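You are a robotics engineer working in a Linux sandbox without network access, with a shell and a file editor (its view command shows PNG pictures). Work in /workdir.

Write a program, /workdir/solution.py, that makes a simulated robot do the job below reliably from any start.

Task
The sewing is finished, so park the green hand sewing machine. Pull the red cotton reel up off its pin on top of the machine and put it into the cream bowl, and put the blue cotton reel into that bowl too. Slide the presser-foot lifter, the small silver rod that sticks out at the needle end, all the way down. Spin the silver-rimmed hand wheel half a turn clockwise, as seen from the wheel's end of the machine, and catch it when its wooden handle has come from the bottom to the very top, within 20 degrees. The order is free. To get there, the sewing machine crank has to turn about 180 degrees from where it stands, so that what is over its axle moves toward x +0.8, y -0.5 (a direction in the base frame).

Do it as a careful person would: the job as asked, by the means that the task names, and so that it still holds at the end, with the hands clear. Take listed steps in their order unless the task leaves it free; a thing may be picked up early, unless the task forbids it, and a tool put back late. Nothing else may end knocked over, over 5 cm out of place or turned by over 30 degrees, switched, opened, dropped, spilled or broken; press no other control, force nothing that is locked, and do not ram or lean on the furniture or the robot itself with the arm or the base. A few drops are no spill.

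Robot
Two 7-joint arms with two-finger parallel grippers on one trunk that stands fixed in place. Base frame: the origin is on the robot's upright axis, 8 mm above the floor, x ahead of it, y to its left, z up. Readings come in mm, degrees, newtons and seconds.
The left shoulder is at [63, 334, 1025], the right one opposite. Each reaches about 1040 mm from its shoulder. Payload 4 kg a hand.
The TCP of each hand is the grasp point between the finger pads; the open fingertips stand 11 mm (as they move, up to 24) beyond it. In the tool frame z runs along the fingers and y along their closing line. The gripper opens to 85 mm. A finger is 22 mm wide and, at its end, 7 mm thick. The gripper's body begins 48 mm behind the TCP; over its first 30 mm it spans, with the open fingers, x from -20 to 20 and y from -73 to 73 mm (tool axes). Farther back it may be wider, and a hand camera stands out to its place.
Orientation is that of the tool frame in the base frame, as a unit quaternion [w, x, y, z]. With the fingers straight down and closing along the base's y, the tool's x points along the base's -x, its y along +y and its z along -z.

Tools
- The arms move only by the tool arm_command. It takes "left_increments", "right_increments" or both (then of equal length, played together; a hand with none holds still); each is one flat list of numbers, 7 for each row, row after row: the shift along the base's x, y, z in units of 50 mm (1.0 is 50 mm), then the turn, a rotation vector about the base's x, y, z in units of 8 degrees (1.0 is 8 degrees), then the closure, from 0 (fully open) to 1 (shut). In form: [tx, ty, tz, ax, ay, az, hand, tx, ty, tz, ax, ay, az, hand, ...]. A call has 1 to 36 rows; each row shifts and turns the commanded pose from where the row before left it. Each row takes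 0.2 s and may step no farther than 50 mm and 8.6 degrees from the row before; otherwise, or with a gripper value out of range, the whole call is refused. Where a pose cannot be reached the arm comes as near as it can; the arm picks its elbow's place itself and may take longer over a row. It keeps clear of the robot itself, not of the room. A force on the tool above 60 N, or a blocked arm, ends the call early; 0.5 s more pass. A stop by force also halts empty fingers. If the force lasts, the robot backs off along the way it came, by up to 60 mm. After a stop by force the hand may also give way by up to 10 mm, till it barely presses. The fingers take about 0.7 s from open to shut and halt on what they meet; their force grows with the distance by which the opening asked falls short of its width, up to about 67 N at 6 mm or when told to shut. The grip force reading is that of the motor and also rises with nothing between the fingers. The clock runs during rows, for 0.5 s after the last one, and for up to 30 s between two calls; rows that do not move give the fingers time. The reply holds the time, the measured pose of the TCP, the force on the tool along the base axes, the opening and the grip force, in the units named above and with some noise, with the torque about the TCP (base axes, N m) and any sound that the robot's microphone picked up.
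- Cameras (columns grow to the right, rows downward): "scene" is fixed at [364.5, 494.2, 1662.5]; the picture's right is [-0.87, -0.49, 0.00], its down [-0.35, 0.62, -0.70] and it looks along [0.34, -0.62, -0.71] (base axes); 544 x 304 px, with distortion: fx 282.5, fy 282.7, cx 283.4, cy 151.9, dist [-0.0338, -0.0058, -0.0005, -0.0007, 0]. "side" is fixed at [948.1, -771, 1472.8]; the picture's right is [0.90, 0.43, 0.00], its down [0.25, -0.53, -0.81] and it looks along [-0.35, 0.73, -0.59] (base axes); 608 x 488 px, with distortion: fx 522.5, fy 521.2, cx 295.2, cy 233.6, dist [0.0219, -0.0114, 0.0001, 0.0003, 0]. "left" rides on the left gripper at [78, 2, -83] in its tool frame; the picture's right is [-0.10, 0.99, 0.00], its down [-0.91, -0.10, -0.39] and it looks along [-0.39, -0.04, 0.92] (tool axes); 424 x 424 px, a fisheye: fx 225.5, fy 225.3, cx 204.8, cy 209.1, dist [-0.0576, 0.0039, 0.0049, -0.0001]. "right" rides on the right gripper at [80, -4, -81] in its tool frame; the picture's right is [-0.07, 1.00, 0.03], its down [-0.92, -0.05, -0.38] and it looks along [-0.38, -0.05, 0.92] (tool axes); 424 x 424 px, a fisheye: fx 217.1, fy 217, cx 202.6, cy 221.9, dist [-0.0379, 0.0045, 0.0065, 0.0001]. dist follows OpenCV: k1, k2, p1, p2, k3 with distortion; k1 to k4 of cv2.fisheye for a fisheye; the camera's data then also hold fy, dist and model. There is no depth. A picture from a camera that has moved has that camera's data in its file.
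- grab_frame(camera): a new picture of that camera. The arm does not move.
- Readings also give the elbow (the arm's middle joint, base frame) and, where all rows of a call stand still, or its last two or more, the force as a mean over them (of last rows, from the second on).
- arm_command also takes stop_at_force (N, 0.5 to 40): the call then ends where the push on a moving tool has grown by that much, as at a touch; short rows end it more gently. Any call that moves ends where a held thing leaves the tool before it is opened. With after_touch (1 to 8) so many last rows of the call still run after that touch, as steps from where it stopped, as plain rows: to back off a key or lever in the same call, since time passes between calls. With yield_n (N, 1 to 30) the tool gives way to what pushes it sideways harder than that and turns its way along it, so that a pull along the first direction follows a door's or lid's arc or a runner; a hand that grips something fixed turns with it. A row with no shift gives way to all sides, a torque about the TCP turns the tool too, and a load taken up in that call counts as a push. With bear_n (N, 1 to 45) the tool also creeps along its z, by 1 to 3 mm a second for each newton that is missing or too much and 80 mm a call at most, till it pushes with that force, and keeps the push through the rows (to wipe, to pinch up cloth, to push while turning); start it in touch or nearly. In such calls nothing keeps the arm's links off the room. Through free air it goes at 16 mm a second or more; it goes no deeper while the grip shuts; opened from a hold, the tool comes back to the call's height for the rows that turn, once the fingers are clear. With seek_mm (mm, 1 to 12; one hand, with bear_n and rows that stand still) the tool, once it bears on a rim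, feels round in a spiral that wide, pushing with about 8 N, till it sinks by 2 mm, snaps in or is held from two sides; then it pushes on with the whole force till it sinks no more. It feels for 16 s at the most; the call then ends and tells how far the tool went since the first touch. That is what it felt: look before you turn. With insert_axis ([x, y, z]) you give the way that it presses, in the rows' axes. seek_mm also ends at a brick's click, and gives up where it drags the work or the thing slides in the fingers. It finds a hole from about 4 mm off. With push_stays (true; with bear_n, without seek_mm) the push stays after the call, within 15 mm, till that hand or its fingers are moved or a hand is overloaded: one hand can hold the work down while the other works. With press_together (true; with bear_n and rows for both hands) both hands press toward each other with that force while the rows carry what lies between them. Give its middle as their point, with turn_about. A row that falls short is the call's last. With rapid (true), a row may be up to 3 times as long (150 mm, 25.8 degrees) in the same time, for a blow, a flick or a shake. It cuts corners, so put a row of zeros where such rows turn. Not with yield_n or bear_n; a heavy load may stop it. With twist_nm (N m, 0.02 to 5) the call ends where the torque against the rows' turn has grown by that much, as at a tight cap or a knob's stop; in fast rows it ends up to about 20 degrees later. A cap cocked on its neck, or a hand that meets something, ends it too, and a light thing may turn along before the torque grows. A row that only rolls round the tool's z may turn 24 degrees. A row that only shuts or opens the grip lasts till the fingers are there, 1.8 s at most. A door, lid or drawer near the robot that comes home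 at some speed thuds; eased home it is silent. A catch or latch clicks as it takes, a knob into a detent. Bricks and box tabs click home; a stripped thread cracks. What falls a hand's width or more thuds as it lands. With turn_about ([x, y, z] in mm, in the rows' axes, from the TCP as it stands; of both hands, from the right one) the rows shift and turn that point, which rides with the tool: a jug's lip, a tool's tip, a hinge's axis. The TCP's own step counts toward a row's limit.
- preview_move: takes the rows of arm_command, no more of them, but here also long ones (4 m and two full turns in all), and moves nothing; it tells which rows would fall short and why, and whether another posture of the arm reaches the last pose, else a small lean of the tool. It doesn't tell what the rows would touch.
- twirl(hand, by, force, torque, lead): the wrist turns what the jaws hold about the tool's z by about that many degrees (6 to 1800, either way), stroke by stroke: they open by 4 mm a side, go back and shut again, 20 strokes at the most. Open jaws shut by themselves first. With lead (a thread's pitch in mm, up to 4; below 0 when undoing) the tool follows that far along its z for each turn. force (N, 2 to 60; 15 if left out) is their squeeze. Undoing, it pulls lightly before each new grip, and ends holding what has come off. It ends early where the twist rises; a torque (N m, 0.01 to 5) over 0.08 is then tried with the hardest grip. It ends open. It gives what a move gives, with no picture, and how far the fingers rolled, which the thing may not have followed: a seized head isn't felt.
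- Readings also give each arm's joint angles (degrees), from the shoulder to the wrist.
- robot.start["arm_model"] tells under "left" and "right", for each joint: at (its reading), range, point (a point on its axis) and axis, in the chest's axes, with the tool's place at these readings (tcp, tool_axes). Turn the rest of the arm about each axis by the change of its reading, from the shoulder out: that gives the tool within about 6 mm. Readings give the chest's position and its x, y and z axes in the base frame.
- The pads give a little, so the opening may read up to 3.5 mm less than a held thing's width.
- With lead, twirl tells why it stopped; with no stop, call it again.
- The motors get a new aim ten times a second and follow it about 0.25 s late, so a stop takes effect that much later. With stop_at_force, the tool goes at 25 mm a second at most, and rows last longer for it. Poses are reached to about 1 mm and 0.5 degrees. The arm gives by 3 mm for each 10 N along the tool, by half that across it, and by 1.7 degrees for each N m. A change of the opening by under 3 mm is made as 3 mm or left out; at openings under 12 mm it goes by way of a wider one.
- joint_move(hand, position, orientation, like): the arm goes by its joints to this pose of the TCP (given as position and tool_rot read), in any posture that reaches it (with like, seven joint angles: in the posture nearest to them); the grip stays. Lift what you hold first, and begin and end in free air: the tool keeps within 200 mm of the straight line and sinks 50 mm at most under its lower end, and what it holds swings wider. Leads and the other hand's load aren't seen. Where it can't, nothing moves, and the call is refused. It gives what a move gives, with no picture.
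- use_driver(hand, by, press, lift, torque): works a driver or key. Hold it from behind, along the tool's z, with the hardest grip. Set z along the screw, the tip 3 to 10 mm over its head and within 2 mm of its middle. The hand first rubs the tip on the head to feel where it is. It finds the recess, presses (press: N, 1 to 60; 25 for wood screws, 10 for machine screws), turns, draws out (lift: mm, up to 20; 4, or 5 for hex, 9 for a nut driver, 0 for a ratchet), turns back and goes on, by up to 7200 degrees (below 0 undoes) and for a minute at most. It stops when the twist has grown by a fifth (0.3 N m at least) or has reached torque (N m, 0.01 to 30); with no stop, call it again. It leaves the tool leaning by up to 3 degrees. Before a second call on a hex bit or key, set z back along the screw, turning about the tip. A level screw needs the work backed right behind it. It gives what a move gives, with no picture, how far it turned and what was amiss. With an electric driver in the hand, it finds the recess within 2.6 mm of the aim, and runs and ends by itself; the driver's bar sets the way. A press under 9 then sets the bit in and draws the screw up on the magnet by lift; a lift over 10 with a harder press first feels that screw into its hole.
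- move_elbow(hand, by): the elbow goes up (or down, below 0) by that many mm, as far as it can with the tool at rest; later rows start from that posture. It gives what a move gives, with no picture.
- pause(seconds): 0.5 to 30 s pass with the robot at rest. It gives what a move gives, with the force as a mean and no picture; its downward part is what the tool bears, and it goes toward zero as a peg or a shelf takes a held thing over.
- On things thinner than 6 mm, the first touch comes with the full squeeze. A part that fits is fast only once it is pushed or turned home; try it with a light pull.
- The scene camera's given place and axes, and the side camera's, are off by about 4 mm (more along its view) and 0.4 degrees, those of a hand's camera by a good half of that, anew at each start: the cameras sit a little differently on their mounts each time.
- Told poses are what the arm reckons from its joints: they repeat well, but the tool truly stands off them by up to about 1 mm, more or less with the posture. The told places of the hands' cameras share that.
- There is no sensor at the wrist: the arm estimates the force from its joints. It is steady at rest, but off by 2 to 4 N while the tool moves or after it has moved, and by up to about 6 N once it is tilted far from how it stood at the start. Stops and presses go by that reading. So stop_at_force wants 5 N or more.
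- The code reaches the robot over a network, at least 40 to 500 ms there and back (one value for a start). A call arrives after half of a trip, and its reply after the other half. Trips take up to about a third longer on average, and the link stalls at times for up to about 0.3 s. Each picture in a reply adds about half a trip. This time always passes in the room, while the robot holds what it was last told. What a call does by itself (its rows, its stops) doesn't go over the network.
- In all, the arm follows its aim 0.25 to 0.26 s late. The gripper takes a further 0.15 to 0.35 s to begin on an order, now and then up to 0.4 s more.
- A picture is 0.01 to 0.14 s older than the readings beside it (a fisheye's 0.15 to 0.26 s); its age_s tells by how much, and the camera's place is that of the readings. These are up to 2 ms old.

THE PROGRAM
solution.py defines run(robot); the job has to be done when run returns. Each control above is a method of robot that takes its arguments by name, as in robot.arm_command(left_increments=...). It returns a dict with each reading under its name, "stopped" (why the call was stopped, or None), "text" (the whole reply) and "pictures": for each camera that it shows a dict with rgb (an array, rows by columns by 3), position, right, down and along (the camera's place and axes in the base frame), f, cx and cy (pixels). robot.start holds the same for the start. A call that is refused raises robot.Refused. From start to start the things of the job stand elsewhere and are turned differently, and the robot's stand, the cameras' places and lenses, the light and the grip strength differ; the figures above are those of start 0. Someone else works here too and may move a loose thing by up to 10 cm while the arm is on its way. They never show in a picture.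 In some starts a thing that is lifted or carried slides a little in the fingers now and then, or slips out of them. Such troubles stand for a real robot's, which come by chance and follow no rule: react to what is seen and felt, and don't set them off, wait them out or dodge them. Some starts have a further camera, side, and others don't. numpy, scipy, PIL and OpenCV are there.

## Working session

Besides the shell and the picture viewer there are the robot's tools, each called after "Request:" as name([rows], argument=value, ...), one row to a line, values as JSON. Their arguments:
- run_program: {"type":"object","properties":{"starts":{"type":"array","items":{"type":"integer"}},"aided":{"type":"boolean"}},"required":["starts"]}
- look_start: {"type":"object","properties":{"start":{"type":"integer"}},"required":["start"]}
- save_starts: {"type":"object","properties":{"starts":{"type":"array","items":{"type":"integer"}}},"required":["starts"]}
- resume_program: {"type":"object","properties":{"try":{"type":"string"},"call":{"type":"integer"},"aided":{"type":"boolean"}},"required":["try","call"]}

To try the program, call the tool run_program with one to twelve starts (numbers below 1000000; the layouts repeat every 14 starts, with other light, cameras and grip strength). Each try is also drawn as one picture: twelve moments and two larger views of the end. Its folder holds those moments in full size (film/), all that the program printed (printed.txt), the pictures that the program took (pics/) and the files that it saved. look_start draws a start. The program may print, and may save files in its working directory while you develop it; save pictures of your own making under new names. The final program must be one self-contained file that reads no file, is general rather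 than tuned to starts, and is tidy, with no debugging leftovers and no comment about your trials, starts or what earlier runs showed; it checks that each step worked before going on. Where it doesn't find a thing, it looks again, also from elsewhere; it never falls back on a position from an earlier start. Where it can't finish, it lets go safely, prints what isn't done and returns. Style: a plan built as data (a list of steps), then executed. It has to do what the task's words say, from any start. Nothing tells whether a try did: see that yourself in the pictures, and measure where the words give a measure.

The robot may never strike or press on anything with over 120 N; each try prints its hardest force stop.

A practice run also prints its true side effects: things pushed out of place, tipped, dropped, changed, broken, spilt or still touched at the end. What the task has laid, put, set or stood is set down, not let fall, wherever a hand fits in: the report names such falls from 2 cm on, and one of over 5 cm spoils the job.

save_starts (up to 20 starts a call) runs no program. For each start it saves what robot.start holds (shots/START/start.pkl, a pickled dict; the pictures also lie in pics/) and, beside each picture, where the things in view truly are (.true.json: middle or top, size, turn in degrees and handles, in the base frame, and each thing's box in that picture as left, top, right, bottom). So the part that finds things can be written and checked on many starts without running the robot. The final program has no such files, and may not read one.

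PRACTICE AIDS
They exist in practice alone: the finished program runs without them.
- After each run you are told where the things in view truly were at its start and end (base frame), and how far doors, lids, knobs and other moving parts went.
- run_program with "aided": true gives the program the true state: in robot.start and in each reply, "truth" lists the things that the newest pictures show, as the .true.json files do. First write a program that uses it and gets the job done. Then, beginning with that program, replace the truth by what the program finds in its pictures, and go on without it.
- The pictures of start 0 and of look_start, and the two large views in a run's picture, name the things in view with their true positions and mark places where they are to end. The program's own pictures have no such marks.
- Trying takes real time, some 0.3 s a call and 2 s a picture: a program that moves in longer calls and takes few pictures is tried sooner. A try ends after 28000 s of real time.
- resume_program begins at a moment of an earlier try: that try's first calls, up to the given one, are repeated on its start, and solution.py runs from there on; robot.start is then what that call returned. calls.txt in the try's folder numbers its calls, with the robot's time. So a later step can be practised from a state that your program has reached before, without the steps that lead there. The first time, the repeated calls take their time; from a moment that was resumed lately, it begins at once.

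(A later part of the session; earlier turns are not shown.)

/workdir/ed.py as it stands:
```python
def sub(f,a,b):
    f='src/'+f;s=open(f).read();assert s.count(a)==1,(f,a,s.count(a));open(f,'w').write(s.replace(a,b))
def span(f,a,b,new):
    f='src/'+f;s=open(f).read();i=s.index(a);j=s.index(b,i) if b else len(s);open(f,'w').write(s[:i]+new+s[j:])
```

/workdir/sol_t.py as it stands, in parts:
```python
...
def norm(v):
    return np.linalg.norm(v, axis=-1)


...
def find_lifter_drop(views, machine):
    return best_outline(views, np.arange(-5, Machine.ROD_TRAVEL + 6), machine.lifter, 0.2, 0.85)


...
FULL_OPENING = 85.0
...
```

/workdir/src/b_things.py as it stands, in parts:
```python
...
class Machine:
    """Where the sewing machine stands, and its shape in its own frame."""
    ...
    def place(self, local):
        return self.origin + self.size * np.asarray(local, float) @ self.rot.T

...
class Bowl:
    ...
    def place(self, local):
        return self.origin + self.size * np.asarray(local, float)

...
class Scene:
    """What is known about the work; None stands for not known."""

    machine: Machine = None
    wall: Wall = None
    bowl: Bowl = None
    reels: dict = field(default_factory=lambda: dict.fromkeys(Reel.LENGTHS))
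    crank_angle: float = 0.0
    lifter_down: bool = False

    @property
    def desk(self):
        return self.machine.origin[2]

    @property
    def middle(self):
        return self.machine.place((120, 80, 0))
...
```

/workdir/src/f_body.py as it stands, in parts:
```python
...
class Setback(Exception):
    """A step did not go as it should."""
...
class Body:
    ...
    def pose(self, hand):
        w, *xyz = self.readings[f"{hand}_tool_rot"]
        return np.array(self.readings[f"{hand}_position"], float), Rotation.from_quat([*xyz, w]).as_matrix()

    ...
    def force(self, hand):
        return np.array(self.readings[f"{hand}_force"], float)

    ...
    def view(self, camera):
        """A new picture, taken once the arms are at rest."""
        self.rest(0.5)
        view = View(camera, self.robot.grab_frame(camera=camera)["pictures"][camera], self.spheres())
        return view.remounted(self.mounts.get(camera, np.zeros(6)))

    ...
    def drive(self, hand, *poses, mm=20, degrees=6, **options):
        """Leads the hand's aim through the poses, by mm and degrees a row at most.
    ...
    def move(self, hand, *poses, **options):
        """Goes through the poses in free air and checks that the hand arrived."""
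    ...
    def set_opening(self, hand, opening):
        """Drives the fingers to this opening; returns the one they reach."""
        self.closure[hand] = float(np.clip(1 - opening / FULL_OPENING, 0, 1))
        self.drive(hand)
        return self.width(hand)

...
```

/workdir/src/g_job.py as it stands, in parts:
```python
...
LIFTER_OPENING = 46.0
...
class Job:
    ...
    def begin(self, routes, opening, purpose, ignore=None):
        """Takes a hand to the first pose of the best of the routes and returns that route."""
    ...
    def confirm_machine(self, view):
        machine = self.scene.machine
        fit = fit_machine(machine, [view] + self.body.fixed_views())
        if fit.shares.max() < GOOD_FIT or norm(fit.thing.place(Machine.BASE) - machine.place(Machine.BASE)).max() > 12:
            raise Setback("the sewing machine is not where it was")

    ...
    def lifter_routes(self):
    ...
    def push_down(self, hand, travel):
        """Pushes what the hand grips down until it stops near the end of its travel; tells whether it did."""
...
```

```bash
cd /workdir && cat src/g_job.py
```

```text
# ----------------------------------------------------------------------------------- the job

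TRAVEL_HEIGHT = 410.0
LIFT = 75.0
PAD_MIDDLE = 11.5
REEL_OPENINGS = (62.0, 52.0, 42.0)
REEL_TILTS = (0, 12, 24, 36, 46, 56, 66, -24, -36, -44)
REEL_WIDTHS = (24.0, 48.0)
RELEASE_PLAY = 11.0
SIDE_STEP = 11.0
CRANK_OPENING = 44.0
LIFTER_OPENING = 46.0
NEARBY = 140.0
NEEDLE_SIDE, WHEEL_SIDE = 55.0, 130.0
TOP_TOLERANCE = 10.0


class Job:
    """The skills that the plan's steps call, and the checks that follow them."""

    def __init__(self, robot):
        self.body = Body(robot)
        self.scene = Scene()
        self.planner = Planner(self.body.arms, self.scene)
        self.first_views = self.body.start_views()
        self.surveyed = False
        self.parked = set()

    # Getting about

    def overhead(self, hand, pose):
        """The pose at travel height from which the hand comes down to this one."""
        place, rotation = pose
        inward = level(self.body.arms[hand].shoulder - place)
        pull = np.clip(norm(inward) - 550, 0, 110)
        return at_height(place + pull * unit(inward), self.scene.desk + TRAVEL_HEIGHT), rotation

    def rise(self, hand):
        pose = self.body.pose(hand)
        if pose[0][2] < self.scene.desk + TRAVEL_HEIGHT - 25:
            lifted = at_height(pose[0], max(pose[0][2], self.scene.desk + 120)), pose[1]
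            self.body.drive(hand, lifted, self.overhead(hand, pose), mm=25)

    def park(self, hand):
        """Brings the hand to rest in front of its own shoulder."""
        if hand in self.parked:
            return
        self.rise(hand)
        shoulder = self.body.arms[hand].shoulder
        routes = [Route(hand, {"rest": (at_height(shoulder + ahead * X, self.scene.desk + TRAVEL_HEIGHT + 20),
                                        leaning_hand(azimuth, 0))}, abs(azimuth) / 60 + ahead / 50)
                  for ahead in (300, 380) for azimuth in (0, -60, 60, -120, 120)]
        for route in self.planner.rank(routes, self.body.postures, FULL_OPENING)[:8]:
            if self.body.swing_to(hand, route.poses["rest"], route.posture):
                self.parked.add(hand)
                return

    def begin(self, routes, opening, purpose, ignore=None):
        """Takes a hand to the first pose of the best of the routes and returns that route."""
        for make_room in (self.rise, self.park):
            for hand in HANDS:
                make_room(hand)
            for route in self.planner.rank(routes, self.body.postures, opening, ignore)[:6]:
                first, *rest = route.poses.values()
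                self.park(HANDS[route.hand == "left"])
                self.parked.discard(route.hand)
                if self.body.swing_to(route.hand, first, route.posture):
                    if not rest or self.body.can_follow(route.hand, rest):
                        return route
        raise Setback(f"no clear way to {purpose}")

    def go_on(self, routes, opening, purpose):
        """The best of the routes, which all start where their hand is."""
        for route in self.planner.rank(routes, self.body.postures, opening, from_here=True)[:12]:
            if self.body.can_follow(route.hand, list(route.poses.values())):
                return route
        raise Setback(f"no clear way to {purpose}")

    def stand_back(self):
        for hand in HANDS:
            self.rise(hand)
        for hand in HANDS:
            self.park(hand)

    def hands_are_clear(self):
        spheres = self.body.spheres()
        return (self.scene.distance(spheres[:, :3]) - spheres[:, 3]).min() > 30

    def recover(self):
        """Frees the hands from what they were doing; a reel that is still held stays in the hand."""
        body, machine = self.body, self.scene.machine
        self.surveyed = False
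        body.rest(1.0)
        if self.body.load and not self.grips_reel(self.body.load.hand):
            self.body.load = None
        for hand in HANDS if machine else ():
            empty = not self.body.load or self.body.load.hand != hand
            place, rotation = body.pose(hand)
            if empty and body.closure[hand] and body.width(hand) > 4:
                body.drive(hand, (place, rotation), mm=4)
                body.set_opening(hand, body.width(hand) + RELEASE_PLAY)
            if place[2] < self.scene.desk + TRAVEL_HEIGHT - 90:
                way_out = -rotation[:, 2] if empty and machine.distance(place) < 70 else Z
                body.drive(hand, (place + 65 * way_out, rotation), mm=5, stop_at_force=40)
            self.rise(hand)
            if empty and body.closure[hand]:
                body.set_opening(hand, FULL_OPENING)

    # Looking

    def look_at(self, target, azimuth, away):
        """A hand camera's picture of the target, from about this side and level distance."""
        routes = []
        for hand, swing, further, roll in itertools.product(HANDS, (0, -20, 20, -45, 45), (0, 90, 200), (0, -60, 60)):
            eye = at_height(target + (away + further) * heading(azimuth + swing), self.scene.desk + TRAVEL_HEIGHT + 110)
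            rotation = frame(target - eye, Z) @ turn(Z, roll)
            cost = abs(swing) / 6 + further / 30 + abs(roll) / 20
            routes.append(Route(hand, {"look": (eye - rotation @ CAMERA_ON_TOOL, rotation)}, cost))
        return self.body.view(self.begin(routes, FULL_OPENING, "look").hand)

    def overview(self, side):
        """A picture of the whole machine; side is the angle from its needle end."""
        machine = self.scene.machine
        return self.look_at(machine.place((60, 45, 130)), machine.yaw + side, 290)

    def search_machine(self):
        """Looks for the machine with the cameras as they stand, then with the hands turned about."""
        body = self.body
        views = self.first_views or body.fixed_views() + [body.view(hand) for hand in HANDS]
        self.first_views = None
        machine = find_machine(views)
        for azimuth, hand in itertools.product((20, 65), HANDS):
            if machine:
                break
            arm = body.arms[hand]
            azimuth *= np.sign(arm.shoulder[1])
            pose = arm.shoulder + 330 * heading(azimuth / 2) + 280 * Z, leaning_hand(azimuth, 30)
            self.parked.discard(hand)
            if body.swing_to(hand, pose, arm.postures(pose[0][None], pose[1][None], 0)[0]):
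                views.append(body.view(hand))
                machine = find_machine(views)
        if not machine:
            raise Setback("the sewing machine is not to be seen")
        return machine, views

    def search_desk(self, finder, name, views=()):
        """Looks over the desk from ever new sides until finder(views, scene, near, within) has the thing."""
        scene, views = self.scene, list(views) or self.body.fixed_views()
        looks = [((120, 200), 70, 230), ((120, 200), 170, 230), ((380, 150), 150, 200), ((380, 150), 90, 200),
                 ((150, -120), 40, 150), ((-20, -120), 140, 150)]
        if scene.bowl:
            looks.insert(0, (scene.machine.local(scene.bowl.origin)[:2], 130, 60))
        for look in looks + [None]:
            if sum(view.camera in HANDS for view in views) >= 2:
                thing = finder(views, scene, scene.middle, SEARCH_RADIUS)
                if thing:
                    return thing
            if look:
                (x, y), side, away = look
                with suppress(Setback):
                    views.append(self.look_at(scene.machine.place((x, y, 0)), scene.machine.yaw + side, away))
        raise Setback(f"the {name} is not to be seen")

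    def survey(self):
        """Finds the machine, measures it from two sides, and finds the other things."""
        scene, body = self.scene, self.body
        body.mounts = {}
        scene.machine, views = self.search_machine()
        scene.wall = find_wall(views, scene.machine)
        close = [self.overview(NEEDLE_SIDE), self.overview(WHEEL_SIDE)]
        fit = fit_machine(scene.machine, close + views)
        if fit.shares[:2].min() < GOOD_FIT:
            raise Setback("the close pictures do not fit the machine")
        scene.machine, body.mounts = fit.thing, fit.mounts
        views = [view.remounted(fit.mounts[view.camera]) for view in close] + body.fixed_views()
        scene.wall = find_wall(views, scene.machine) or scene.wall
        with suppress(Setback):
            self.measure_crank(views[1:2])
        scene.move_bowl(self.search_desk(find_bowl, "bowl", views))
        for colour in scene.reels:
            if not scene.in_bowl(colour):
                scene.reels[colour] = spot_reel(colour, views, scene, scene.middle, SEARCH_RADIUS)
        self.surveyed = True

    def knows_scene(self):
        return self.surveyed

    def confirm_machine(self, view):
        machine = self.scene.machine
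        fit = fit_machine(machine, [view] + self.body.fixed_views())
        if fit.shares.max() < GOOD_FIT or norm(fit.thing.place(Machine.BASE) - machine.place(Machine.BASE)).max() > 12:
            raise Setback("the sewing machine is not where it was")

    # The reels

    def grips_reel(self, hand):
        return REEL_WIDTHS[0] < self.body.width(hand) < REEL_WIDTHS[1]

    def ways_across(self, hand, start, end):
        """Poses between start and end, with their cost: straight across, or by way of the travel height."""
        places, rotations = between(start, end, 3)
        places[:, 2] = np.maximum(places[:, 2], self.scene.desk + 125)
        return [({"up": (places[0], rotations[0]), "across": (places[1], rotations[1])}, 0),
                ({"up": self.overhead(hand, start), "across": self.overhead(hand, end)}, 6)]

    def outward_hand(self, hand, target, tilt, aside=0):
        """A leaning hand whose fingers point away from its shoulder, or aside of that by some degrees."""
        return leaning_hand(bearing(target - self.body.arms[hand].shoulder) + 180 * (tilt < 0) + aside, tilt)

    def way_out(self, reel, grasp):
        """Poses that draw the reel straight up off the pin, or else back along the fingers."""
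        place, rotation = grasp
        onward = 60 * Z if self.scene.machine.on_pin(reel.centre) else -80 * rotation[:, 2]
        return {"raised": (place + 15 * Z, rotation), "lifted": (place + 15 * Z + onward, rotation)}

    def pick_routes(self, reel, opening):
        """Ways to grip the reel across its axis or by its ends, and to carry it to the bowl."""
        bowl, routes = self.scene.bowl, []
        upright = abs(reel.axis[2]) > 0.9
        pads = reel.centre + ((26 if upright else 19) - reel.extent(Z) / 2) * Z
        for hand, aside, tilt in itertools.product(HANDS, range(-135, 136, 15), REEL_TILTS):
            rotation = self.outward_hand(hand, reel.centre, tilt, aside)
            endwise = abs(rotation[:, 1] @ reel.axis)
            askew = min(endwise, norm(np.cross(rotation[:, 1], reel.axis)))
            if askew > 0.4 or reel.extent(rotation[:, 1]) > opening - 6:
                continue
            grasp = pads - PAD_MIDDLE * rotation[:, 2], rotation
            hover, out = (grasp[0] - 95 * rotation[:, 2], rotation), self.way_out(reel, grasp)
            cost = abs(tilt) / 6 + 8 * (tilt < 0) + abs(aside) / 60 + 15 * askew + 3 * endwise
            final = np.clip(tilt, -24, 46 if upright else 24)
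            for at_bowl in (self.outward_hand(hand, bowl.origin, final), self.outward_hand(hand, reel.centre, final, aside)):
                over = bowl.place(160 * Z) - 40 * at_bowl[:, 2], at_bowl
                for way, detour in self.ways_across(hand, out["lifted"], over):
                    poses = {"entry": self.overhead(hand, hover), "hover": hover, "grasp": grasp, **out, **way,
                             "over": over, "bowl": (bowl.place(100 * Z), at_bowl)}
                    routes.append(Route(hand, poses, cost + detour, final_tilt=final))
        return routes

    def begin_pick(self, reel):
        """Starts on the way to the reel with the widest opening that fits in; returns route and opening."""
        for opening in REEL_OPENINGS:
            with suppress(Setback):
                return self.begin(self.pick_routes(reel, opening), opening, "reach the reel", reel.colour), opening
        raise Setback(f"no clear way to reach the {reel.colour} reel")

    def reach_for(self, colour):
        """Brings an open hand close to the reel, looking on the way; returns its route and its grasp."""
        scene, body = self.scene, self.body
        for _ in range(4):
            planned = scene.reels[colour]
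            route, opening = self.begin_pick(planned)
            hand, (place, rotation), shift = route.hand, route.poses["grasp"], np.zeros(3)
            for distance in (95, 50):
                body.move(hand, (place + shift - distance * rotation[:, 2], rotation))
                reel = scene.reels[colour] = find_reel(colour, [body.view(hand)], scene, planned.centre, NEARBY)
                if not reel:
                    raise Setback(f"the {colour} reel is not where it was")
                shift = reel.centre - planned.centre
                if norm(shift) > 15 or abs(reel.axis @ planned.axis) < 0.96:
                    break
            else:
                body.set_opening(hand, opening)
                return route, (place + shift, rotation)
            body.move(hand, route.poses["hover"])
        raise Setback(f"the {colour} reel does not stay in one place")

    def pick_up(self, colour):
        scene, body = self.scene, self.body
        route, grasp = self.reach_for(colour)
        hand = route.hand
        body.move(hand, grasp, mm=5, stop_at_force=10)
        width = body.set_opening(hand, 0)
        if not self.grips_reel(hand):
            raise Setback(f"the fingers closed to {width:.0f} mm, so they missed the {colour} reel")
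        reel, scene.reels[colour] = scene.reels[colour], None
        place, rotation = body.pose(hand)
        in_hand = Reel(colour, (reel.centre - place) @ rotation * (1, 0, 1), reel.axis @ rotation)
        body.load = Load(hand, in_hand, route.final_tilt)
        body.move(hand, *self.way_out(reel, (place, rotation)).values(), mm=5)

    def lowering_routes(self, spots, opening):
        """Ways to lower the held reel over one of the (place, cost) spots, as far as it and the hand fit."""
        scene, load = self.scene, self.body.load
        start, rims = self.body.pose(load.hand), load.reel.rims()
        spheres = np.vstack([hand_spheres(opening) + (0, 0, 0, 2), np.column_stack([rims, np.full(len(rims), 0.5)])])
        spheres = spheres[spheres[:, 2] > -90]
        things = [thing for thing in (scene.bowl, *scene.reels.values()) if thing]
        heights = np.arange(120, 20, -2.0)[:, None] * Z
        routes = []
        for (spot, cost), aside in itertools.product(spots, range(-90, 91, 30)):
            rotation = self.outward_hand(load.hand, spot, load.tilt, aside)
            column = spot - level(rotation @ load.reel.centre) + heights
            points = carried(column, rotation, spheres[:, :3])
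            gaps = np.min([points[..., 2] - scene.desk] + [thing.distance(points) for thing in things], 0)
            down = column[max(np.argmax([*(gaps < spheres[:, 3]).any(1), True]) - 1, 0)]
            outward = level(spot - scene.bowl.origin)
            above = down + 55 * Z + np.clip(norm(outward) - SIDE_STEP, 0, 8) * unit(outward)
            hover = above - 55 * rotation[:, 2], rotation
            for way, detour in self.ways_across(load.hand, start, hover):
                poses = {"start": start, **way, "hover": hover, "above": (above, rotation), "down": (down, rotation)}
                routes.append(Route(load.hand, poses, cost + detour + abs(aside) / 60 + (down[2] - scene.desk) / 2))
        return routes

    def bowl_spots(self):
        """Spots in the bowl: the first reel goes to one side of the flat bottom, the second beside it."""
        scene, origin = self.scene, self.scene.bowl.origin
        others = [scene.reels[colour] for colour in scene.reels if scene.in_bowl(colour)]
        if not others:
            return [(origin + SIDE_STEP * heading(bearing(origin) + side), 2 * abs(heading(side)[1]))
                    for side in range(0, 360, 30)]
        taken = at_height(others[0].centre, origin[2])
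        spots = [taken + apart * heading(bearing(origin - taken) + side)
                 for apart in (27, 33, 36, 40) for side in range(0, 360, 20)]
        return [(spot, norm(spot - origin) / 8) for spot in spots if norm(spot - origin) < 35]

    def check_load(self):
        if not self.grips_reel(self.body.load.hand):
            raise Setback(f"the {self.body.load.reel.colour} reel has slipped out of the fingers")

    def track_bowl(self, camera, within):
        """Measures the bowl again; returns how far off it was, or None if this camera does not show it."""
        bowl = find_bowl([self.body.view(camera)], self.scene, self.scene.bowl.origin, within)
        self.check_load()
        return self.scene.move_bowl(bowl) if bowl else None

    def search_bowl(self):
        """Looks for the bowl from higher up and with every camera; the reel stays over the desk."""
        body, hand = self.body, self.body.load.hand
        self.rise(hand)
        place, rotation = body.pose(hand)
        for roll in (0, 45, -45):
            body.drive(hand, (place, rotation @ turn(Z, roll)))
            if any(self.track_bowl(camera, 2 * NEARBY) is not None for camera in [hand] + body.fixed_cameras):
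                return
        raise Setback("the bowl is not where it was")

    def lower_into_bowl(self, opening):
        """Carries the reel to the bowl, looks at the bowl twice on the way down, and lowers the reel in.

        A reel that has slid down in the fingers touches early; later rounds allow more for that.
        """
        body, hand, just_found = self.body, self.body.load.hand, False
        for allowance in (22, 28, 34, 40):
            planned = self.scene.bowl.origin
            poses = self.go_on(self.lowering_routes(self.bowl_spots(), opening), opening, "reach into the bowl").poses
            body.move(hand, poses["up"], poses["across"], poses["hover"])
            if self.track_bowl(hand, NEARBY) is None and not just_found:
                self.search_bowl()
                just_found = True
                continue
            shift = level(self.scene.bowl.origin - planned)
            if norm(shift) > 10:
                continue
            poses = {name: (place + shift, rotation) for name, (place, rotation) in poses.items()}
            body.move(hand, poses["above"], mm=5, stop_at_force=10)
            if (self.track_bowl(hand, NEARBY) or 0) < 5:
                body.drive(hand, poses["down"], mm=2.5, stop_at_force=6)
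                if norm(body.pose(hand)[0] - poses["down"][0]) < allowance:
                    return poses
            body.move(hand, poses["above"], poses["hover"], mm=12)
        raise Setback("the reel does not go into the bowl")

    def let_go(self, opening, above):
        """Opens the fingers a little and draws them off the reel."""
        hand = self.body.load.hand
        self.body.set_opening(hand, opening)
        self.body.load = None
        self.body.move(hand, above, mm=8)
        self.body.set_opening(hand, FULL_OPENING)

    def put_in_bowl(self):
        scene, body, hand, colour = self.scene, self.body, self.body.load.hand, self.body.load.reel.colour
        self.check_load()
        opening = body.width(hand) + RELEASE_PLAY
        poses = self.lower_into_bowl(opening)
        self.let_go(opening, poses["above"])
        views = [body.view(hand)]
        body.move(hand, poses["hover"])
        views.append(body.view(hand))
        scene.move_bowl(find_bowl(views, scene, scene.bowl.origin, NEARBY) or scene.bowl)
        for name in [colour, *filter(scene.in_bowl, scene.reels)]:
            scene.reels[name] = find_reel(name, views, scene, scene.bowl.origin, Bowl.ROOM)

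    def set_down(self):
        """Puts a reel that cannot go into the bowl on the free desk between bowl and machine."""
        scene, body, hand = self.scene, self.body, self.body.load.hand
        corners = scene.machine.place(level(block(*Machine.BASE))[::2])
        places = np.linspace(scene.bowl.origin, corners, 16).reshape(-1, 3)
        room = np.min([thing.distance(places + 40 * Z) for thing in scene.things()], 0)
        spots = [(place, max(0, 80 - gap) / 5) for place, gap in zip(places, room) if gap > 30]
        opening = body.width(hand) + RELEASE_PLAY
        poses = self.go_on(self.lowering_routes(spots, opening), opening, "set the reel down").poses
        body.move(hand, poses["up"], poses["across"], poses["hover"], poses["above"])
        place, rotation = poses["down"]
        body.drive(hand, (place - 8 * Z, rotation), mm=2.5, stop_at_force=6)
        self.let_go(opening, poses["above"])

    def stow_reel(self, colour):
        scene = self.scene
        if not self.body.load:
            if not scene.reels[colour]:
                scene.reels[colour] = self.search_desk(partial(spot_reel, colour), f"{colour} reel")
            if scene.in_bowl(colour):
                return
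            self.pick_up(colour)
        self.put_in_bowl()

    def reel_is_stowed(self, colour):
        return self.scene.in_bowl(colour)

    # The lifter

    def side_hand(self, end, pitch, skew):
        """Fingers across a rod that lies along the axle, the camera toward the machine's end (+1 or -1).

        They come from the robot's side, pitch degrees downward and skew degrees from beyond the end.
        """
        machine = self.scene.machine
        side = np.sign(machine.local(np.zeros(3))[1])
        level_hand = frame(-end * np.sin(np.radians(skew)) * X - side * np.cos(np.radians(skew)) * Y, end * X)
        return machine.rot @ turn(X, side * pitch) @ level_hand

    def lifter_routes(self):
        machine, routes = self.scene.machine, []
        for hand, pitch, skew in itertools.product(HANDS, (8, 16, 25, 35, 45, 55), (0, 15, 30, 45)):
            rotation = self.side_hand(1, pitch, skew)
            top = machine.place(Machine.ROD + (1 + skew / 5) * X) - 5 * rotation[:, 2]
            bottom = top - Machine.ROD_TRAVEL * Z
            hover = top - 75 * rotation[:, 2], rotation
            poses = {"entry": self.overhead(hand, hover), "hover": hover, "top": (top, rotation),
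                     "bottom": (bottom, rotation), "out": (bottom - 50 * rotation[:, 2], rotation)}
            routes.append(Route(hand, poses, abs(pitch - 25) / 8 + skew / 12))
        return routes

    def push_down(self, hand, travel):
        """Pushes what the hand grips down until it stops near the end of its travel; tells whether it did."""
        body = self.body
        (place, rotation), resting = body.pose(hand), body.force(hand)
        slid, at_stop = -np.inf, False
        for push in np.arange(travel + 4, travel + 55, 5):
            body.drive(hand, (place - push * Z, rotation), mm=2.5, stop_at_force=40)
            earlier, slid = slid, place[2] - body.pose(hand)[0][2]
            strained = norm(body.force(hand) - resting) > 45
            at_stop = slid > travel - 6 and (slid - earlier < 1 or strained)
            if at_stop or strained:
                break
        body.drive(hand, (body.pose(hand)[0] - 4 * Z, rotation), mm=4)
        return at_stop

    def lower_lifter(self):
        scene, body = self.scene, self.body
        route = self.begin(self.lifter_routes(), LIFTER_OPENING, "reach the lifter")
        hand, poses = route.hand, route.poses
        self.confirm_machine(body.view(hand))
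        body.move(hand, poses["hover"])
        drop = np.clip(find_lifter_drop([body.view(hand)], scene.machine) or 0, 0, Machine.ROD_TRAVEL)
        body.set_opening(hand, LIFTER_OPENING)
        place, rotation = poses["top"]
        body.move(hand, *[(place - drop * Z - back * rotation[:, 2], rotation) for back in (45, 0)],
                  mm=5, stop_at_force=12)
        width = body.set_opening(hand, 0)
        if abs(width - Machine.ROD_WIDTH) > 5:
            raise Setback(f"the fingers closed to {width:.0f} mm, so they missed the lifter")
        at_stop = self.push_down(hand, Machine.ROD_TRAVEL - drop)
        body.set_opening(hand, LIFTER_OPENING)
        body.move(hand, poses["out"], poses["hover"], mm=8)
        body.set_opening(hand, FULL_OPENING)
        drop = find_lifter_drop([body.view(hand)], scene.machine)
        scene.lifter_down = at_stop and (drop is None or drop > Machine.ROD_TRAVEL - 8)

    def lifter_is_down(self):
        return self.scene.lifter_down

    # The wheel

    def measure_crank(self, views):
        angle = find_crank_angle(views, self.scene.machine, self.scene.crank_angle)
        if angle is None:
            raise Setback("the wheel's handle is not to be seen")
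        self.scene.crank_angle = angle

    def strokes(self, angle, pitch, skew, span):
        """Arcs of poses that bring the handle from angle to the top, the hand turning with the crank."""
        machine = self.scene.machine
        count = int(np.ceil(abs(180 - angle) / (span + 2)))
        stops = np.linspace(angle, 180, max(count, 1) + 1)
        middle = self.side_hand(-1, pitch, skew)
        arcs = []
        for a, b in zip(stops, stops[1:]):
            rotations = [(c, turn(machine.rot @ X, c - (a + b) / 2) @ middle) for c in np.linspace(a, b, 13)]
            arcs.append([(machine.on_crank(c) - 4 * rotation[:, 2], rotation) for c, rotation in rotations])
        return arcs

    def wheel_routes(self, angle):
        routes = []
        for hand, low, skew, span in itertools.product(HANDS, (-4, 8, 20, 32, 44), (-8, 0, 15, 30), (22, 30, 45)):
            arcs = self.strokes(angle, low + span / 2, skew, span)
            (first, start), (last, end) = arcs[0][0], arcs[-1][-1]
            hover = first - 75 * start[:, 2], start
            poses = {"entry": self.overhead(hand, hover), "hover": hover}
            poses.update({(i, k): arc[k] for i, arc in enumerate(arcs) for k in (0, 6, 12)})
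            poses["out"] = last - 70 * end[:, 2], end
            routes.append(Route(hand, poses, abs(skew) / 10 + (45 - span) / 8 + max(0, 15 - low) / 8, arcs))
        return routes

    def reach_for_handle(self):
        """Brings a hand close to the wheel's handle, looking on the way; returns its route."""
        scene, body = self.scene, self.body
        overview = self.overview(WHEEL_SIDE)
        self.confirm_machine(overview)
        for _ in range(3):
            planned = scene.crank_angle
            route = self.begin(self.wheel_routes(planned), CRANK_OPENING, "reach the wheel's handle", "handle")
            body.move(route.hand, route.poses["hover"])
            self.measure_crank([overview, body.view(route.hand)])
            if abs(scene.crank_angle - planned) < 9:
                return route
        raise Setback("the wheel's handle does not stay in one place")

    def crank_up(self):
        """Leads the handle to the top, stroke by stroke; returns a picture of it from nearby."""
        body, route = self.body, self.reach_for_handle()
        hand, ends = route.hand, np.linspace(self.scene.crank_angle, 180, len(route.arcs) + 1)[1:]
        body.set_opening(hand, CRANK_OPENING)
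        for arc, end in zip(route.arcs, ends):
            body.move(hand, arc[0], mm=5, degrees=4, stop_at_force=15)
            width = body.set_opening(hand, Machine.HANDLE_WIDTH - 5)
            if abs(width - Machine.HANDLE_WIDTH) > 3.5:
                raise Setback(f"the fingers closed to {width:.0f} mm, so they missed the wheel's handle")
            stopped = body.drive(hand, *arc[1:], stop_at_force=40)
            if stopped:
                raise Setback(stopped)
            self.scene.crank_angle = end
            body.set_opening(hand, CRANK_OPENING)
        body.move(hand, route.poses["out"], mm=8)
        body.set_opening(hand, FULL_OPENING)
        return body.view(hand)

    def turn_wheel(self):
        machine = self.scene.machine
        views = [] if self.handle_is_on_top() else [self.crank_up()]
        self.measure_crank(views + [self.look_at(machine.on_crank(180), machine.yaw + 145, 230)])

    def handle_is_on_top(self):
        return abs(self.scene.crank_angle - 180) <= TOP_TOLERANCE
```

```bash
cd /workdir && grep -n "lower_lifter" runs/011_start0/log.txt | head; awk '/lower_lifter/{f=1} f{print}' runs/011_start0/log.txt | head -40 | cut -c1-200; ls runs/011_start0; tail -60 runs/011_start0/calls.txt | head -5 | cut -c1-200
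```

```text
375:       pic 91 left ['carry_out', 'attempt', 'lower_lifter']
376:       pic 92 scene ['lower_lifter', 'confirm_machine', 'fixed_views']
377:       pic 93 side ['lower_lifter', 'confirm_machine', 'fixed_views']
380:       pic 94 left ['carry_out', 'attempt', 'lower_lifter']
392:       pic 95 left ['carry_out', 'attempt', 'lower_lifter']
       pic 91 left ['carry_out', 'attempt', 'lower_lifter']
       pic 92 scene ['lower_lifter', 'confirm_machine', 'fixed_views']
       pic 93 side ['lower_lifter', 'confirm_machine', 'fixed_views']
        fit_machine   (Machine(origin=([ 773., -254.,  750.]), yaw=(57.272078127059466), size=(1.0003566738338425)), ([94, 95, 93], dtype=int32)) score 0.9 cpu 0.2
  854.5 arm l [251.3  57.6 183.6] F [ 2.  -1.1  1.9] w 85.1 q [  31   58   26   72 -126   29   26]
       pic 94 left ['carry_out', 'attempt', 'lower_lifter']
        find_lifter_drop   None score 0.51 cpu 0.0
  857.5 arm l [251.2  57.7 183.6] F [ 3.6 -0.6  2. ] w 46.5 q [  32   58   26   73 -127   30   26]
  861.4 arm l [250.8 -10.7 152.3] F [ 1.  -2.1  1.7] w 46.5 q [  28   68   22   52 -113   22   11]
  863.6 arm l [250.9 -10.2 149.7] F [0.9 1.2 1.4] w 9.7 q [  28   68   22   52 -113   22   10]
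  867.3 arm l [250.9 -10.1 127.8] F [0.6 7.3 2.9] w 9.7 q [  28   70   22   53 -120   23   17]
  868.6 arm l [250.9 -10.2 122.8] F [0.7 6.3 3.7] w 9.7 q [  28   71   22   53 -122   23   18]
  869.9 arm l [250.9 -10.2 122.5] F [0.9 7.1 7.5] w 9.7 q [  28   71   23   53 -122   23   19]
  871.5 arm l [250.9 -10.2 123.8] F [2.  4.  1.9] w 9.7 q [  28   71   22   52 -121   23   18]
  874.7 arm l [251.2  -9.4 125.9] F [ 4.  -0.7  0.6] w 46.0 q [  28   70   22   52 -118   22   15]
  878.2 arm l [249.9  57.6 184.9] F [ 2.8 -1.5  1.5] w 46.0 q [  31   58   25   73 -128   29   28]
  879.9 arm l [250.   57.5 184.7] F [ 2.7 -1.5  1.6] w 85.1 q [  31   58   25   73 -128   29   28]
       pic 95 left ['carry_out', 'attempt', 'lower_lifter']
        find_lifter_drop   21.0 score 0.9 cpu 0.0
  884.8 arm l [231.  166.2 410.8] F [ 2.6 -1.5  1.3] w 85.1 q [ 33  28  24  84 -83  24  -9]
  890.1 joi l [274.5 664.  430.3] F [-1.   0.1 -0.9] w 85.1 q [ 8 -1  9 83  0 98  1]
  893.5 joi r [-135.9  278.4  407.1] F [-1.1 -1.5 -1.4] w 84.9 q [ 18 -10  -2 106  10  49 -17]
       pic 96 right ['reach_for_handle', 'overview', 'look_at']
       pic 97 scene ['reach_for_handle', 'confirm_machine', 'fixed_views']
       pic 98 side ['reach_for_handle', 'confirm_machine', 'fixed_views']
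        fit_machine   (Machine(origin=([ 773.4, -255.3,  753.1]), yaw=(57.28676715795168), size=(0.9994399942750228)), ([97, 95, 92], dtype=int32)) score 0.9 cpu 0.2
  907.0 joi r [-189.2   76.2  409.7] F [ 1.7  1.6 -3. ] w 84.9 q [ 28  26   2 122 -69 -81 -61]
  911.0 arm r [-189.1   76.2  139.6] F [ 2.4 -0.4 -2.8] w 84.9 q [ 27  68   1 119 -68 -96 -98]
       pic 99 right ['turn_wheel', 'crank_up', 'reach_for_handle']
        find_crank_angle  -2.0 -2.0 score 0.86 cpu 0.1
  914.0 arm r [-189.1   76.2  139.7] F [ 2.3 -0.4 -2.8] w 43.9 q [ 27  68   1 119 -68 -96 -98]
  917.9 arm r [-199.7    0.9  145.8] F [ 2.7  3.3 -2.4] w 43.9 q [ 21  67   6 113 -59 -89 -94]
  919.8 arm r [-199.8    1.   144. ] F [ 3.   2.5 -3.6] w 17.2 q [ 21  67   6 113 -59 -89 -94]
  923.1 arm r [-199.3   44.   162.8] F [  3.6   0.  -10.4] w 17.2 q [ 10  33  -4 112 -91 -41 -35]
  925.3 arm r [-199.3   44.   163. ] F [ 0.3 -0.7 -1.5] w 44.4 q [ 10  33  -4 112 -91 -41 -35]
  928.6 arm r [-200.1   44.8  162.4] F [ 2.9  0.5 -2.2] w 44.4 q [ 26  64   6 120 -64 -91 -97]
  930.6 arm r [-200.3   44.8  162.1] F [ 3.4  0.4 -2.2] w 17.2 q [ 26  65   6 120 -64 -91 -97]
  933.9 arm r [-199.9   61.8  206.6] F [ 4.  -3.8 -7.3] w 17.2 q [  12   27   -4  112 -101  -42  -24]
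  935.6 arm r [-199.9   61.8  206.8] F [ 1.7 -0.4 -3.8] w 44.9 q [  12   27   -4  112 -101  -42  -24]
  938.9 arm r [-200.6   63.3  205.7] F [ 1.7  0.1 -3. ] w 44.4 q [ 29  58   7 124 -66 -90 -94]
calls.txt
film
film.png
log.txt
pics
printed.txt
solution.py
view001.pkl
view002.pkl
view003.pkl
view004.pkl
view005.pkl
view006.pkl
view007.pkl
view008.pkl
view009.pkl
view010.pkl
view011.pkl
view012.pkl
view013.pkl
view014.pkl
view015.pkl
view016.pkl
view017.pkl
view018.pkl
view019.pkl
view020.pkl
view021.pkl
view022.pkl
view023.pkl
view024.pkl
view025.pkl
view026.pkl
view027.pkl
view028.pkl
view029.pkl
view030.pkl
view031.pkl
view032.pkl
view033.pkl
view034.pkl
view035.pkl
view036.pkl
view037.pkl
view038.pkl
view039.pkl
view040.pkl
view041.pkl
view042.pkl
view043.pkl
view044.pkl
view045.pkl
view046.pkl
view047.pkl
view048.pkl
view049.pkl
view050.pkl
view051.pkl
view052.pkl
view053.pkl
view054.pkl
view055.pkl
view056.pkl
view057.pkl
view058.pkl
view059.pkl
view060.pkl
view061.pkl
view062.pkl
view063.pkl
view064.pkl
view065.pkl
view066.pkl
view067.pkl
view068.pkl
view069.pkl
view070.pkl
view071.pkl
view072.pkl
view073.pkl
view074.pkl
view075.pkl
view076.pkl
view077.pkl
view078.pkl
view079.pkl
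view080.pkl
view081.pkl
view082.pkl
view083.pkl
view084.pkl
view085.pkl
view086.pkl
view087.pkl
view088.pkl
view089.pkl
view090.pkl
view091.pkl
view092.pkl
view093.pkl
view094.pkl
view095.pkl
view096.pkl
view097.pkl
view098.pkl
view099.pkl
view100.pkl
view101.pkl
380 848.9 s pause
381 849.1 s grab_frame
382 850.4 s pause
383 850.6 s grab_frame
384 854.5 s arm_command
```

```bash
cd /workdir && for r in 011_start2 011_start7 010_start23; do echo $r; awk '/lower_lifter/{f=1} f{print}' runs/$r/log.txt | head -22 | tail -16| cut -c1-160; done
```

```text
011_start2
        find_lifter_drop   None score 0.64 cpu 0.0
 1221.8 arm l [275.3  55.2 182.8] F [-1.4  0.7 -0.2] w 46.0 q [ -27   45    6  101 -132   40   53]
 1225.6 arm l [254.9 -10.7 152.9] F [ 0.8 -0.9  1.3] w 46.0 q [ -24   53    5   88 -133   35   49]
 1227.3 arm l [254.7  -9.6 150.9] F [0.5 1.3 0.5] w 9.6 q [ -24   53    5   88 -133   35   49]
 1230.8 arm l [254.7  -9.7 123.6] F [1.7 5.7 3. ] w 9.6 q [ -24   56    7   88 -136   38   52]
 1232.1 arm l [254.7  -9.7 123.5] F [1.6 7.8 8.1] w 9.6 q [ -23   56    7   88 -137   39   52]
 1233.4 arm l [254.7  -9.7 123.5] F [1.4 5.9 4.2] w 9.6 q [ -24   56    6   88 -137   38   53]
 1235.3 arm l [254.7 -10.  123.3] F [-0.7 -0.4  0.1] w 46.3 q [ -24   56    6   88 -137   38   53]
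 1238.8 arm l [273.9  55.  183.1] F [-0.7  0.  -0.7] w 46.3 q [ -27   45    6  101 -132   40   52]
 1240.3 arm l [273.8  55.2 183.1] F [-0.7  0.  -0.7] w 85.3 q [ -27   45    6  101 -132   40   52]
       pic 149 left ['carry_out', 'attempt', 'lower_lifter']
        find_lifter_drop   28.0 score 0.96 cpu 0.1
 1245.0 arm l [270.  164.9 411.9] F [ 1.2 -0.8  1. ] w 85.3 q [-33  12   1 105 -88  29   6]
 1250.6 joi l [161.1 508.  431.5] F [-0.7 -2.7 -0.1] w 85.3 q [-13  -2 -11  83   0  99   2]
 1253.7 joi r [-135.6  278.8  408. ] F [ 0.1 -0.  -1.9] w 85.3 q [ 30  43  -1  34 -17  71  28]
       pic 150 right ['reach_for_handle', 'overview', 'look_at']
011_start7
        find_lifter_drop   None score 0.4 cpu 0.0
  576.6 arm l [251.1  59.1 184.7] F [ 2.9 -3.5  4.5] w 46.5 q [  2  42  -7 107 -40 -40 -64]
  580.8 arm l [251.9  -9.6 152.2] F [ 2.8 -1.4  4.6] w 46.5 q [  0  50  -5  94 -38 -36 -63]
  582.5 arm l [251.8  -9.5 152.6] F [ 2.6 -1.2  4.9] w 9.7 q [  0  50  -5  94 -38 -36 -63]
  586.3 arm l [252.1  -9.6 126.2] F [ 1.2 -1.6  9.2] w 9.7 q [ -1  54  -6  94 -35 -39 -65]
  587.9 arm l [252.1  -9.6 126.1] F [ 2.7  1.3 14.3] w 9.7 q [ -1  54  -6  94 -35 -39 -66]
  589.6 arm l [252.1  -9.6 126.1] F [ 1.9 -1.1  9.5] w 9.7 q [ -1  54  -6  94 -35 -39 -65]
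  591.9 arm l [252.1  -9.6 126.1] F [ 2.8 -3.3  4.9] w 46.0 q [ -1  54  -6  94 -35 -39 -65]
  595.7 arm l [252.3  57.9 184.9] F [ 2.1 -3.9  1.8] w 46.0 q [  1  42  -7 107 -40 -40 -64]
  597.5 arm l [252.9  58.1 185.5] F [ 1.7 -2.7  3. ] w 85.1 q [  1  42  -7 107 -40 -40 -64]
       pic 58 left ['carry_out', 'attempt', 'lower_lifter']
        find_lifter_drop   25.0 score 0.99 cpu 0.0
  603.2 arm l [283.9 165.2 413.2] F [ 1.8 -3.5  2. ] w 85.1 q [ 11   7   3 110 -91 -24 -11]
  610.9 joi l [342.  453.4 431.8] F [ 2.1 -4.2 -0.1] w 85.1 q [ 5 -1  5 82  0 99  0]
  614.5 joi r [-136.2  279.2  408. ] F [ 2.1 -1.1 -0.3] w 85.1 q [ 10  32  -3  52 -26  71  50]
       pic 59 right ['reach_for_handle', 'overview', 'look_at']
010_start23
        find_lifter_drop   None score 0.79 cpu 0.1
  175.6 arm l [250.1  57.6 183.6] F [3.6 1.3 5.9] w 46.3 q [  14   57   24   72 -115   39   24]
  179.5 arm l [250.1  -9.4 151.7] F [3.6 1.4 5.9] w 46.3 q [  14   67   23   54 -108   33   11]
  180.9 arm l [250.   -9.2 150.8] F [2.4 2.  6.7] w 9.6 q [  14   67   23   54 -108   33   11]
  184.4 arm l [250.1  -9.2 123.9] F [4.3 1.8 9.9] w 9.6 q [  14   69   23   54 -114   34   17]
  185.7 arm l [250.1  -9.2 123.9] F [ 3.9  4.  13.9] w 9.6 q [  14   70   23   54 -114   34   17]
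  186.9 arm l [250.1  -9.2 123.9] F [ 4.3  1.9 10. ] w 9.6 q [  14   69   23   54 -114   34   17]
  188.2 arm l [249.2  -8.9 120.1] F [2.1 0.  4.3] w 46.8 q [  14   70   23   54 -113   33   17]
  191.7 arm l [250.6  58.4 184.4] F [2.7 0.4 6.1] w 46.8 q [  14   57   24   72 -116   39   25]
  193.2 arm l [250.6  58.2 184.3] F [2.7 0.4 6.1] w 85.3 q [  14   57   24   72 -116   39   25]
       pic 25 left ['carry_out', 'attempt', 'lower_lifter']
        find_lifter_drop   None score 0.73 cpu 0.1
  197.9 arm l [214.8 162.5 410.2] F [ 3.3 -0.4  6.6] w 85.3 q [ 19  28  30  82 -86  40  -3]
  203.4 joi l [126.1 607.3 429.6] F [ 0.4 -2.9  0.6] w 85.3 q [  8  -1   9  82   0 100   1]
  206.6 joi r [-135.1  278.6  406.5] F [ 1.2  0.7 -0.8] w 84.8 q [ 40   7  -1  88  23  54 -40]
       pic 26 right ['reach_for_handle', 'overview', 'look_at']
```

```bash
cd /workdir && sed -n 383,402p runs/011_start0/calls.txt; cat > solution.py <<'E'
import numpy as np
def run(robot):
    def show(tag,r):
        f=robot.grab_frame(camera='side')
        L=[t for t in f.get('truth') or [] if 'lifter' in t['name']]
        print(tag,r['t'],r['left_position'],r['left_force'],r['left_width'],r['left_joint angles'],L and L[0]['handles'],r['stopped'])
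    show('start',robot.start)
    r=robot.arm_command(left_increments=[0,0,0,0,0,0,1-46/85]);print(r['text'][:900]);show('open',r)
    show('wait',robot.pause(seconds=1))
    show('wait',robot.pause(seconds=2))
E
```

```text
383 850.6 s grab_frame
384 854.5 s arm_command
385 855.6 s pause
386 855.8 s grab_frame
387 857.5 s arm_command
388 861.4 s arm_command
389 863.6 s arm_command
390 867.3 s arm_command
391 868.6 s arm_command
392 869.9 s arm_command
393 871.5 s arm_command
394 874.7 s arm_command
395 878.2 s arm_command
396 879.9 s arm_command
397 881.1 s pause
398 881.3 s grab_frame
399 884.8 s arm_command
400 890.1 s joint_move
401 893.5 s joint_move
402 894.7 s pause
```

Request:
resume_program(try="011_start0", call=393, aided=true)

```text
start 0: the program ran to its end; ended at 880 s after 7 calls; force stops 0; side effects: the hand isn't clear of sewing foot; picture: runs/012_start0/film.png
truly, at the start (base frame, mm): reel of red machine thread middle [772.0, -255.0, 1005.0], turned -30.0 degrees; sugar basin middle [658.0, 193.0, 777.0], turned -152.0 degrees; cotton reel middle [640.0, -54.0, 772.0], turned -18.0 degrees; presser foot lifter middle [906.0, -71.0, 873.0], slid to 0.2 (shut 0.0, open 27.0); sewing machine crank middle [696.0, -374.0, 950.0], turned to 0.0 degrees (shut 0.0, open 360.0)
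truly, at the end (base frame, mm): reel of red machine thread middle [663.0, 210.0, 773.0], turned 96.0 degrees; sugar basin middle [666.0, 193.0, 777.0], turned -152.0 degrees; cotton reel middle [667.0, 180.0, 771.0], turned 92.0 degrees; presser foot lifter middle [906.0, -71.0, 853.0], slid to 20.0 (shut 0.0, open 27.0); sewing machine crank middle [696.0, -374.0, 950.0], turned to -0.0 degrees (shut 0.0, open 360.0); needle bar middle [878.0, -76.0, 861.0], slid to 2.5 (shut 0.0, open 30.0); hand sewing machine middle [805.0, -205.0, 892.0], turned -123.0 degrees; sewing table button drawer middle [760.0, 2.0, 647.0], slid to 0.0 (shut 0.0, open 352.0); quilt patch middle [940.0, 352.0, 755.0], its own corners [[866.0, 439.0, 754.0], [853.0, 282.0, 756.0], [1009.0, 267.0, 757.0], [1022.0, 424.0, 756.0]], 100% lying open; sewing table scrap drawer middle [690.0, -325.0, 647.0], slid to 52.6 (shut 0.0, open 352.0)
truly, parts that move: presser foot lifter slides from 0 (shut) to 27 (open) mm: 0.2 at the start, -0 to 27 on the way, 20 at the end; sewing machine crank turns from 0 (shut) to 360 (open) degrees: 0 at the start, 0 to 0 on the way, -0 at the end; needle bar slides from 0 (shut) to 30 (open) mm: 2 at the start, 2 to 2.5 on the way, 2.5 at the end; sewing table scrap drawer slides from 0 (shut) to 352 (open) mm: 52.6 at the start, 52.6 to 52.6 on the way, 52.6 at the end; sewing table button drawer slides from 0 (shut) to 352 (open) mm: 0 at the start, 0 to 0 on the way, 0 at the end; sewing table thread drawer slides from 0 (shut) to 352 (open) mm: 54.8 at the start, 54.8 to 54.8 on the way, 54.8 at the end
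start 871.5 [918.3, -50.5, 875.4] [-2.3, 3.9, 1.9] 9.7 [28.3, 70.8, 22.3, 52.5, -120.8, 22.7, 17.8] [[919.0, -53.0, 876.0]] None
t: 874.8
left_position: [917.7, -49.8, 877.9]
left_tool_rot: [0.472, 0.741, 0.402, 0.257]
left_force: [4.3, 2.2, 1.0]
left_mean force: [4.4, 1.85, 1.2]
left_torque: [0.16, 0.69, -0.58]
left_width: 46.0
left_grasp_force: 0.1
left_joint angles: [28.2, 70.4, 22.1, 52.5, -119.1, 22.4, 16.7]
left_elbow: [413.1, 146.9, 1164.1]
right_position: [362.9, -334.6, 1181.6]
right_tool_rot: [-0.002, 1.0, 0.0, 0.001]
right_force: [1.6, 0.1, 0.3]
right_mean force: [1.33, 0.1, 0.25]
right_torque: [0.12, 0.23, 0.03]
right_width: 84.9
right_grasp_force: 0.0
right_joint angles: [6.5, -1.4, 7.5, 83.0, 0.0, 98.3, 1.1]
right_elbow: [51.1, -336.0, 1444.9]
left joints allow a turn about the tool's z of: [230.0, -290.0]
chest position: [0.1, -0.0, 1024.7]
chest axes: [[1.0, 0.0, 0.0], [0.0, 1.0, 0.0], [0.0, 0.0, 1.0]]
open 874.8 [917.7, -49.8, 877.9] [4.3, 2.2, 1.0] 46.0 [28.2, 70.4, 22.1, 52.5, -119.1, 22.4, 16.7] [[919.0, -53.0, 881.0]] None
wait 876.8 [917.7, -49.8, 878.0] [4.3, 2.1, 1.0] 46.0 [28.2, 70.4, 22.1, 52.5, -119.1, 22.4, 16.6] [[919.0, -53.0, 881.0]] None
wait 879.7 [917.7, -49.8, 878.0] [4.3, 2.1, 1.1] 46.0 [28.2, 70.4, 22.1, 52.5, -119.1, 22.4, 16.6] [[919.0, -53.0, 881.0]] None
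```

```bash
cd /workdir && python3 - <<'E'
from ed import *
span('g_job.py','    def push_down(','    # The wheel','''    def push_down(self, hand, start, travel):
        """Pushes down from the start pose until the hand is held up near the end of the travel.

        Returns how far it got.
        """
        body = self.body
        (place, rotation), resting, slid = start, body.force(hand), -np.inf
        for push in np.arange(travel + 4, travel + 55, 5):
            body.drive(hand, (place - push * Z, rotation), mm=2.5, stop_at_force=40)
            earlier, slid = slid, place[2] - body.pose(hand)[0][2]
            held_up = slid > travel - LIFTER_TOLERANCE and slid - earlier < 1
            if held_up or slid > travel + 10 or norm(body.force(hand) - resting) > 45:
                break
        return slid

    def grip_lifter(self):
        """Closes a hand on the lifter, looking on the way; returns its route."""
        scene, body = self.scene, self.body
        route = self.begin(self.lifter_routes(), LIFTER_OPENING, "reach the lifter")
        hand, (place, rotation) = route.hand, route.poses["top"]
        self.confirm_machine(body.view(hand))
        body.move(hand, route.poses["hover"])
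        self.measure_lifter(hand)
        body.set_opening(hand, LIFTER_OPENING)
        body.move(hand, *[(place - scene.lifter_drop * Z - back * rotation[:, 2], rotation) for back in (45, 0)],
                  mm=5, stop_at_force=12)
        width = body.set_opening(hand, 0)
        if abs(width - Machine.ROD_WIDTH) > 5:
            raise Setback(f"the fingers closed to {width:.0f} mm, so they missed the lifter")
        return route

    def lower_lifter(self):
        """Slides the lifter down under the upper finger; a loose hand cannot drag it back up."""
        scene, body, route = self.scene, self.body, self.grip_lifter()
        hand, (place, rotation) = route.hand, body.pose(route.hand)
        body.set_opening(hand, body.width(hand) + 2 * LIFTER_PLAY)
        play = LIFTER_PLAY / abs(rotation[2, 1])
        slid = self.push_down(hand, (place, rotation), Machine.ROD_TRAVEL - scene.lifter_drop + play) - play
        scene.lifter_drop += slid
        body.drive(hand, (place - slid * Z, rotation), mm=4)
        body.move(hand, (place - slid * Z - 50 * rotation[:, 2], rotation), mm=8)
        body.move(hand, route.poses["hover"], mm=8)
        body.set_opening(hand, FULL_OPENING)
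        self.measure_lifter(hand)

    def measure_lifter(self, camera):
        """Goes by what the camera shows, where the rod stands out, and else by what was felt."""
        drop = find_lifter_drop([self.body.view(camera)], self.scene.machine)
        self.scene.lifter_drop = np.clip(self.scene.lifter_drop if drop is None else drop, 0, Machine.ROD_TRAVEL)

    def lifter_is_down(self):
        return self.scene.lifter_drop > Machine.ROD_TRAVEL - LIFTER_TOLERANCE

''')
sub('g_job.py','''            bottom = top - Machine.ROD_TRAVEL * Z
''','''            bottom = top - (Machine.ROD_TRAVEL + LIFTER_PLAY) * Z
''')
sub('g_job.py','LIFTER_OPENING = 46.0\n','LIFTER_OPENING = 46.0\nLIFTER_PLAY = 8.0\nLIFTER_TOLERANCE = 4.0\n')
sub('b_things.py','    lifter_down: bool = False','    lifter_drop: float = 0.0')
E
cat t12.py; cat mont.py; grep -h "find_lifter_drop" runs/0{09,10,11}_start*/log.txt | awk '{printf "%s(%s) ",$2,$4} NR%2==0{printf "| "}'
```

```text
from lib import *
import re,sys
for r in sys.argv[2:]:
    k=0;n=0;print(r)
    for l in open(f'runs/{r}/log.txt'):
        if l.startswith('       pic'): k=int(l.split()[1]);w=l.split("'")[-2]
        if 'find_reel' in l and w=='reach_for' and k>6:
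            c=l.split()[1];d=pickle.load(open(f'runs/{r}/view{k:03d}.pkl','rb'));t=d['truth'][NAMES[c]]
            if t['tilt']<20: continue
            n+=1
            if n>int(sys.argv[1]): continue
            g=re.findall(r'\[([^\]]*)\]',l);e=[np.array(x.split(','),float) for x in g]
            print(' ',k,c,t['centre'],t['yaw'],'err',e[0]-t['centre'] if e else None,'az',e and int(bearing(e[1])%180),l.split()[-3])
import cv2,numpy as np,sys
def mont(ims,cols,out,scale=1):
    h=max(i.shape[0] for i in ims);w=max(i.shape[1] for i in ims)
    rows=(len(ims)+cols-1)//cols
    M=np.zeros((rows*h,cols*w,3),np.uint8)
    for k,i in enumerate(ims): M[k//cols*h:k//cols*h+i.shape[0],k%cols*w:k%cols*w+i.shape[1]]=i
    if scale!=1: M=cv2.resize(M,None,fx=scale,fy=scale,interpolation=cv2.INTER_CUBIC if scale>1 else cv2.INTER_AREA)
    cv2.imwrite(out,M)
if __name__=='__main__':
    out=sys.argv[1];cols=int(sys.argv[2]);sc=float(sys.argv[3])
    mont([cv2.imread(f) for f in sys.argv[4:]],cols,out,sc)
2.0(0.86) 30.0(0.96) | None(0.66) 29.0(0.96) | None(0.64) 28.0(0.98) | None(0.61) 26.0(0.98) | None(0.44) 24.0(0.99) | 2.0(0.96) 30.0(0.96) | None(0.54) 30.0(0.91) | None(0.54) 25.0(0.89) | None(0.62) 28.0(0.98) | None(0.64) None(0.81) | None(0.49) 29.0(0.98) | None(0.79) None(0.73) | None(0.38) 25.0(0.99) | 1.0(0.86) 28.0(0.98) | None(0.48) 25.0(0.99) | None(0.51) 21.0(0.9) | None(0.46) 28.0(0.99) | None(0.68) 29.0(0.97) | None(0.64) 28.0(0.96) | None(0.69) 32.0(0.96) | None(0.4) 25.0(0.99) | 
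```

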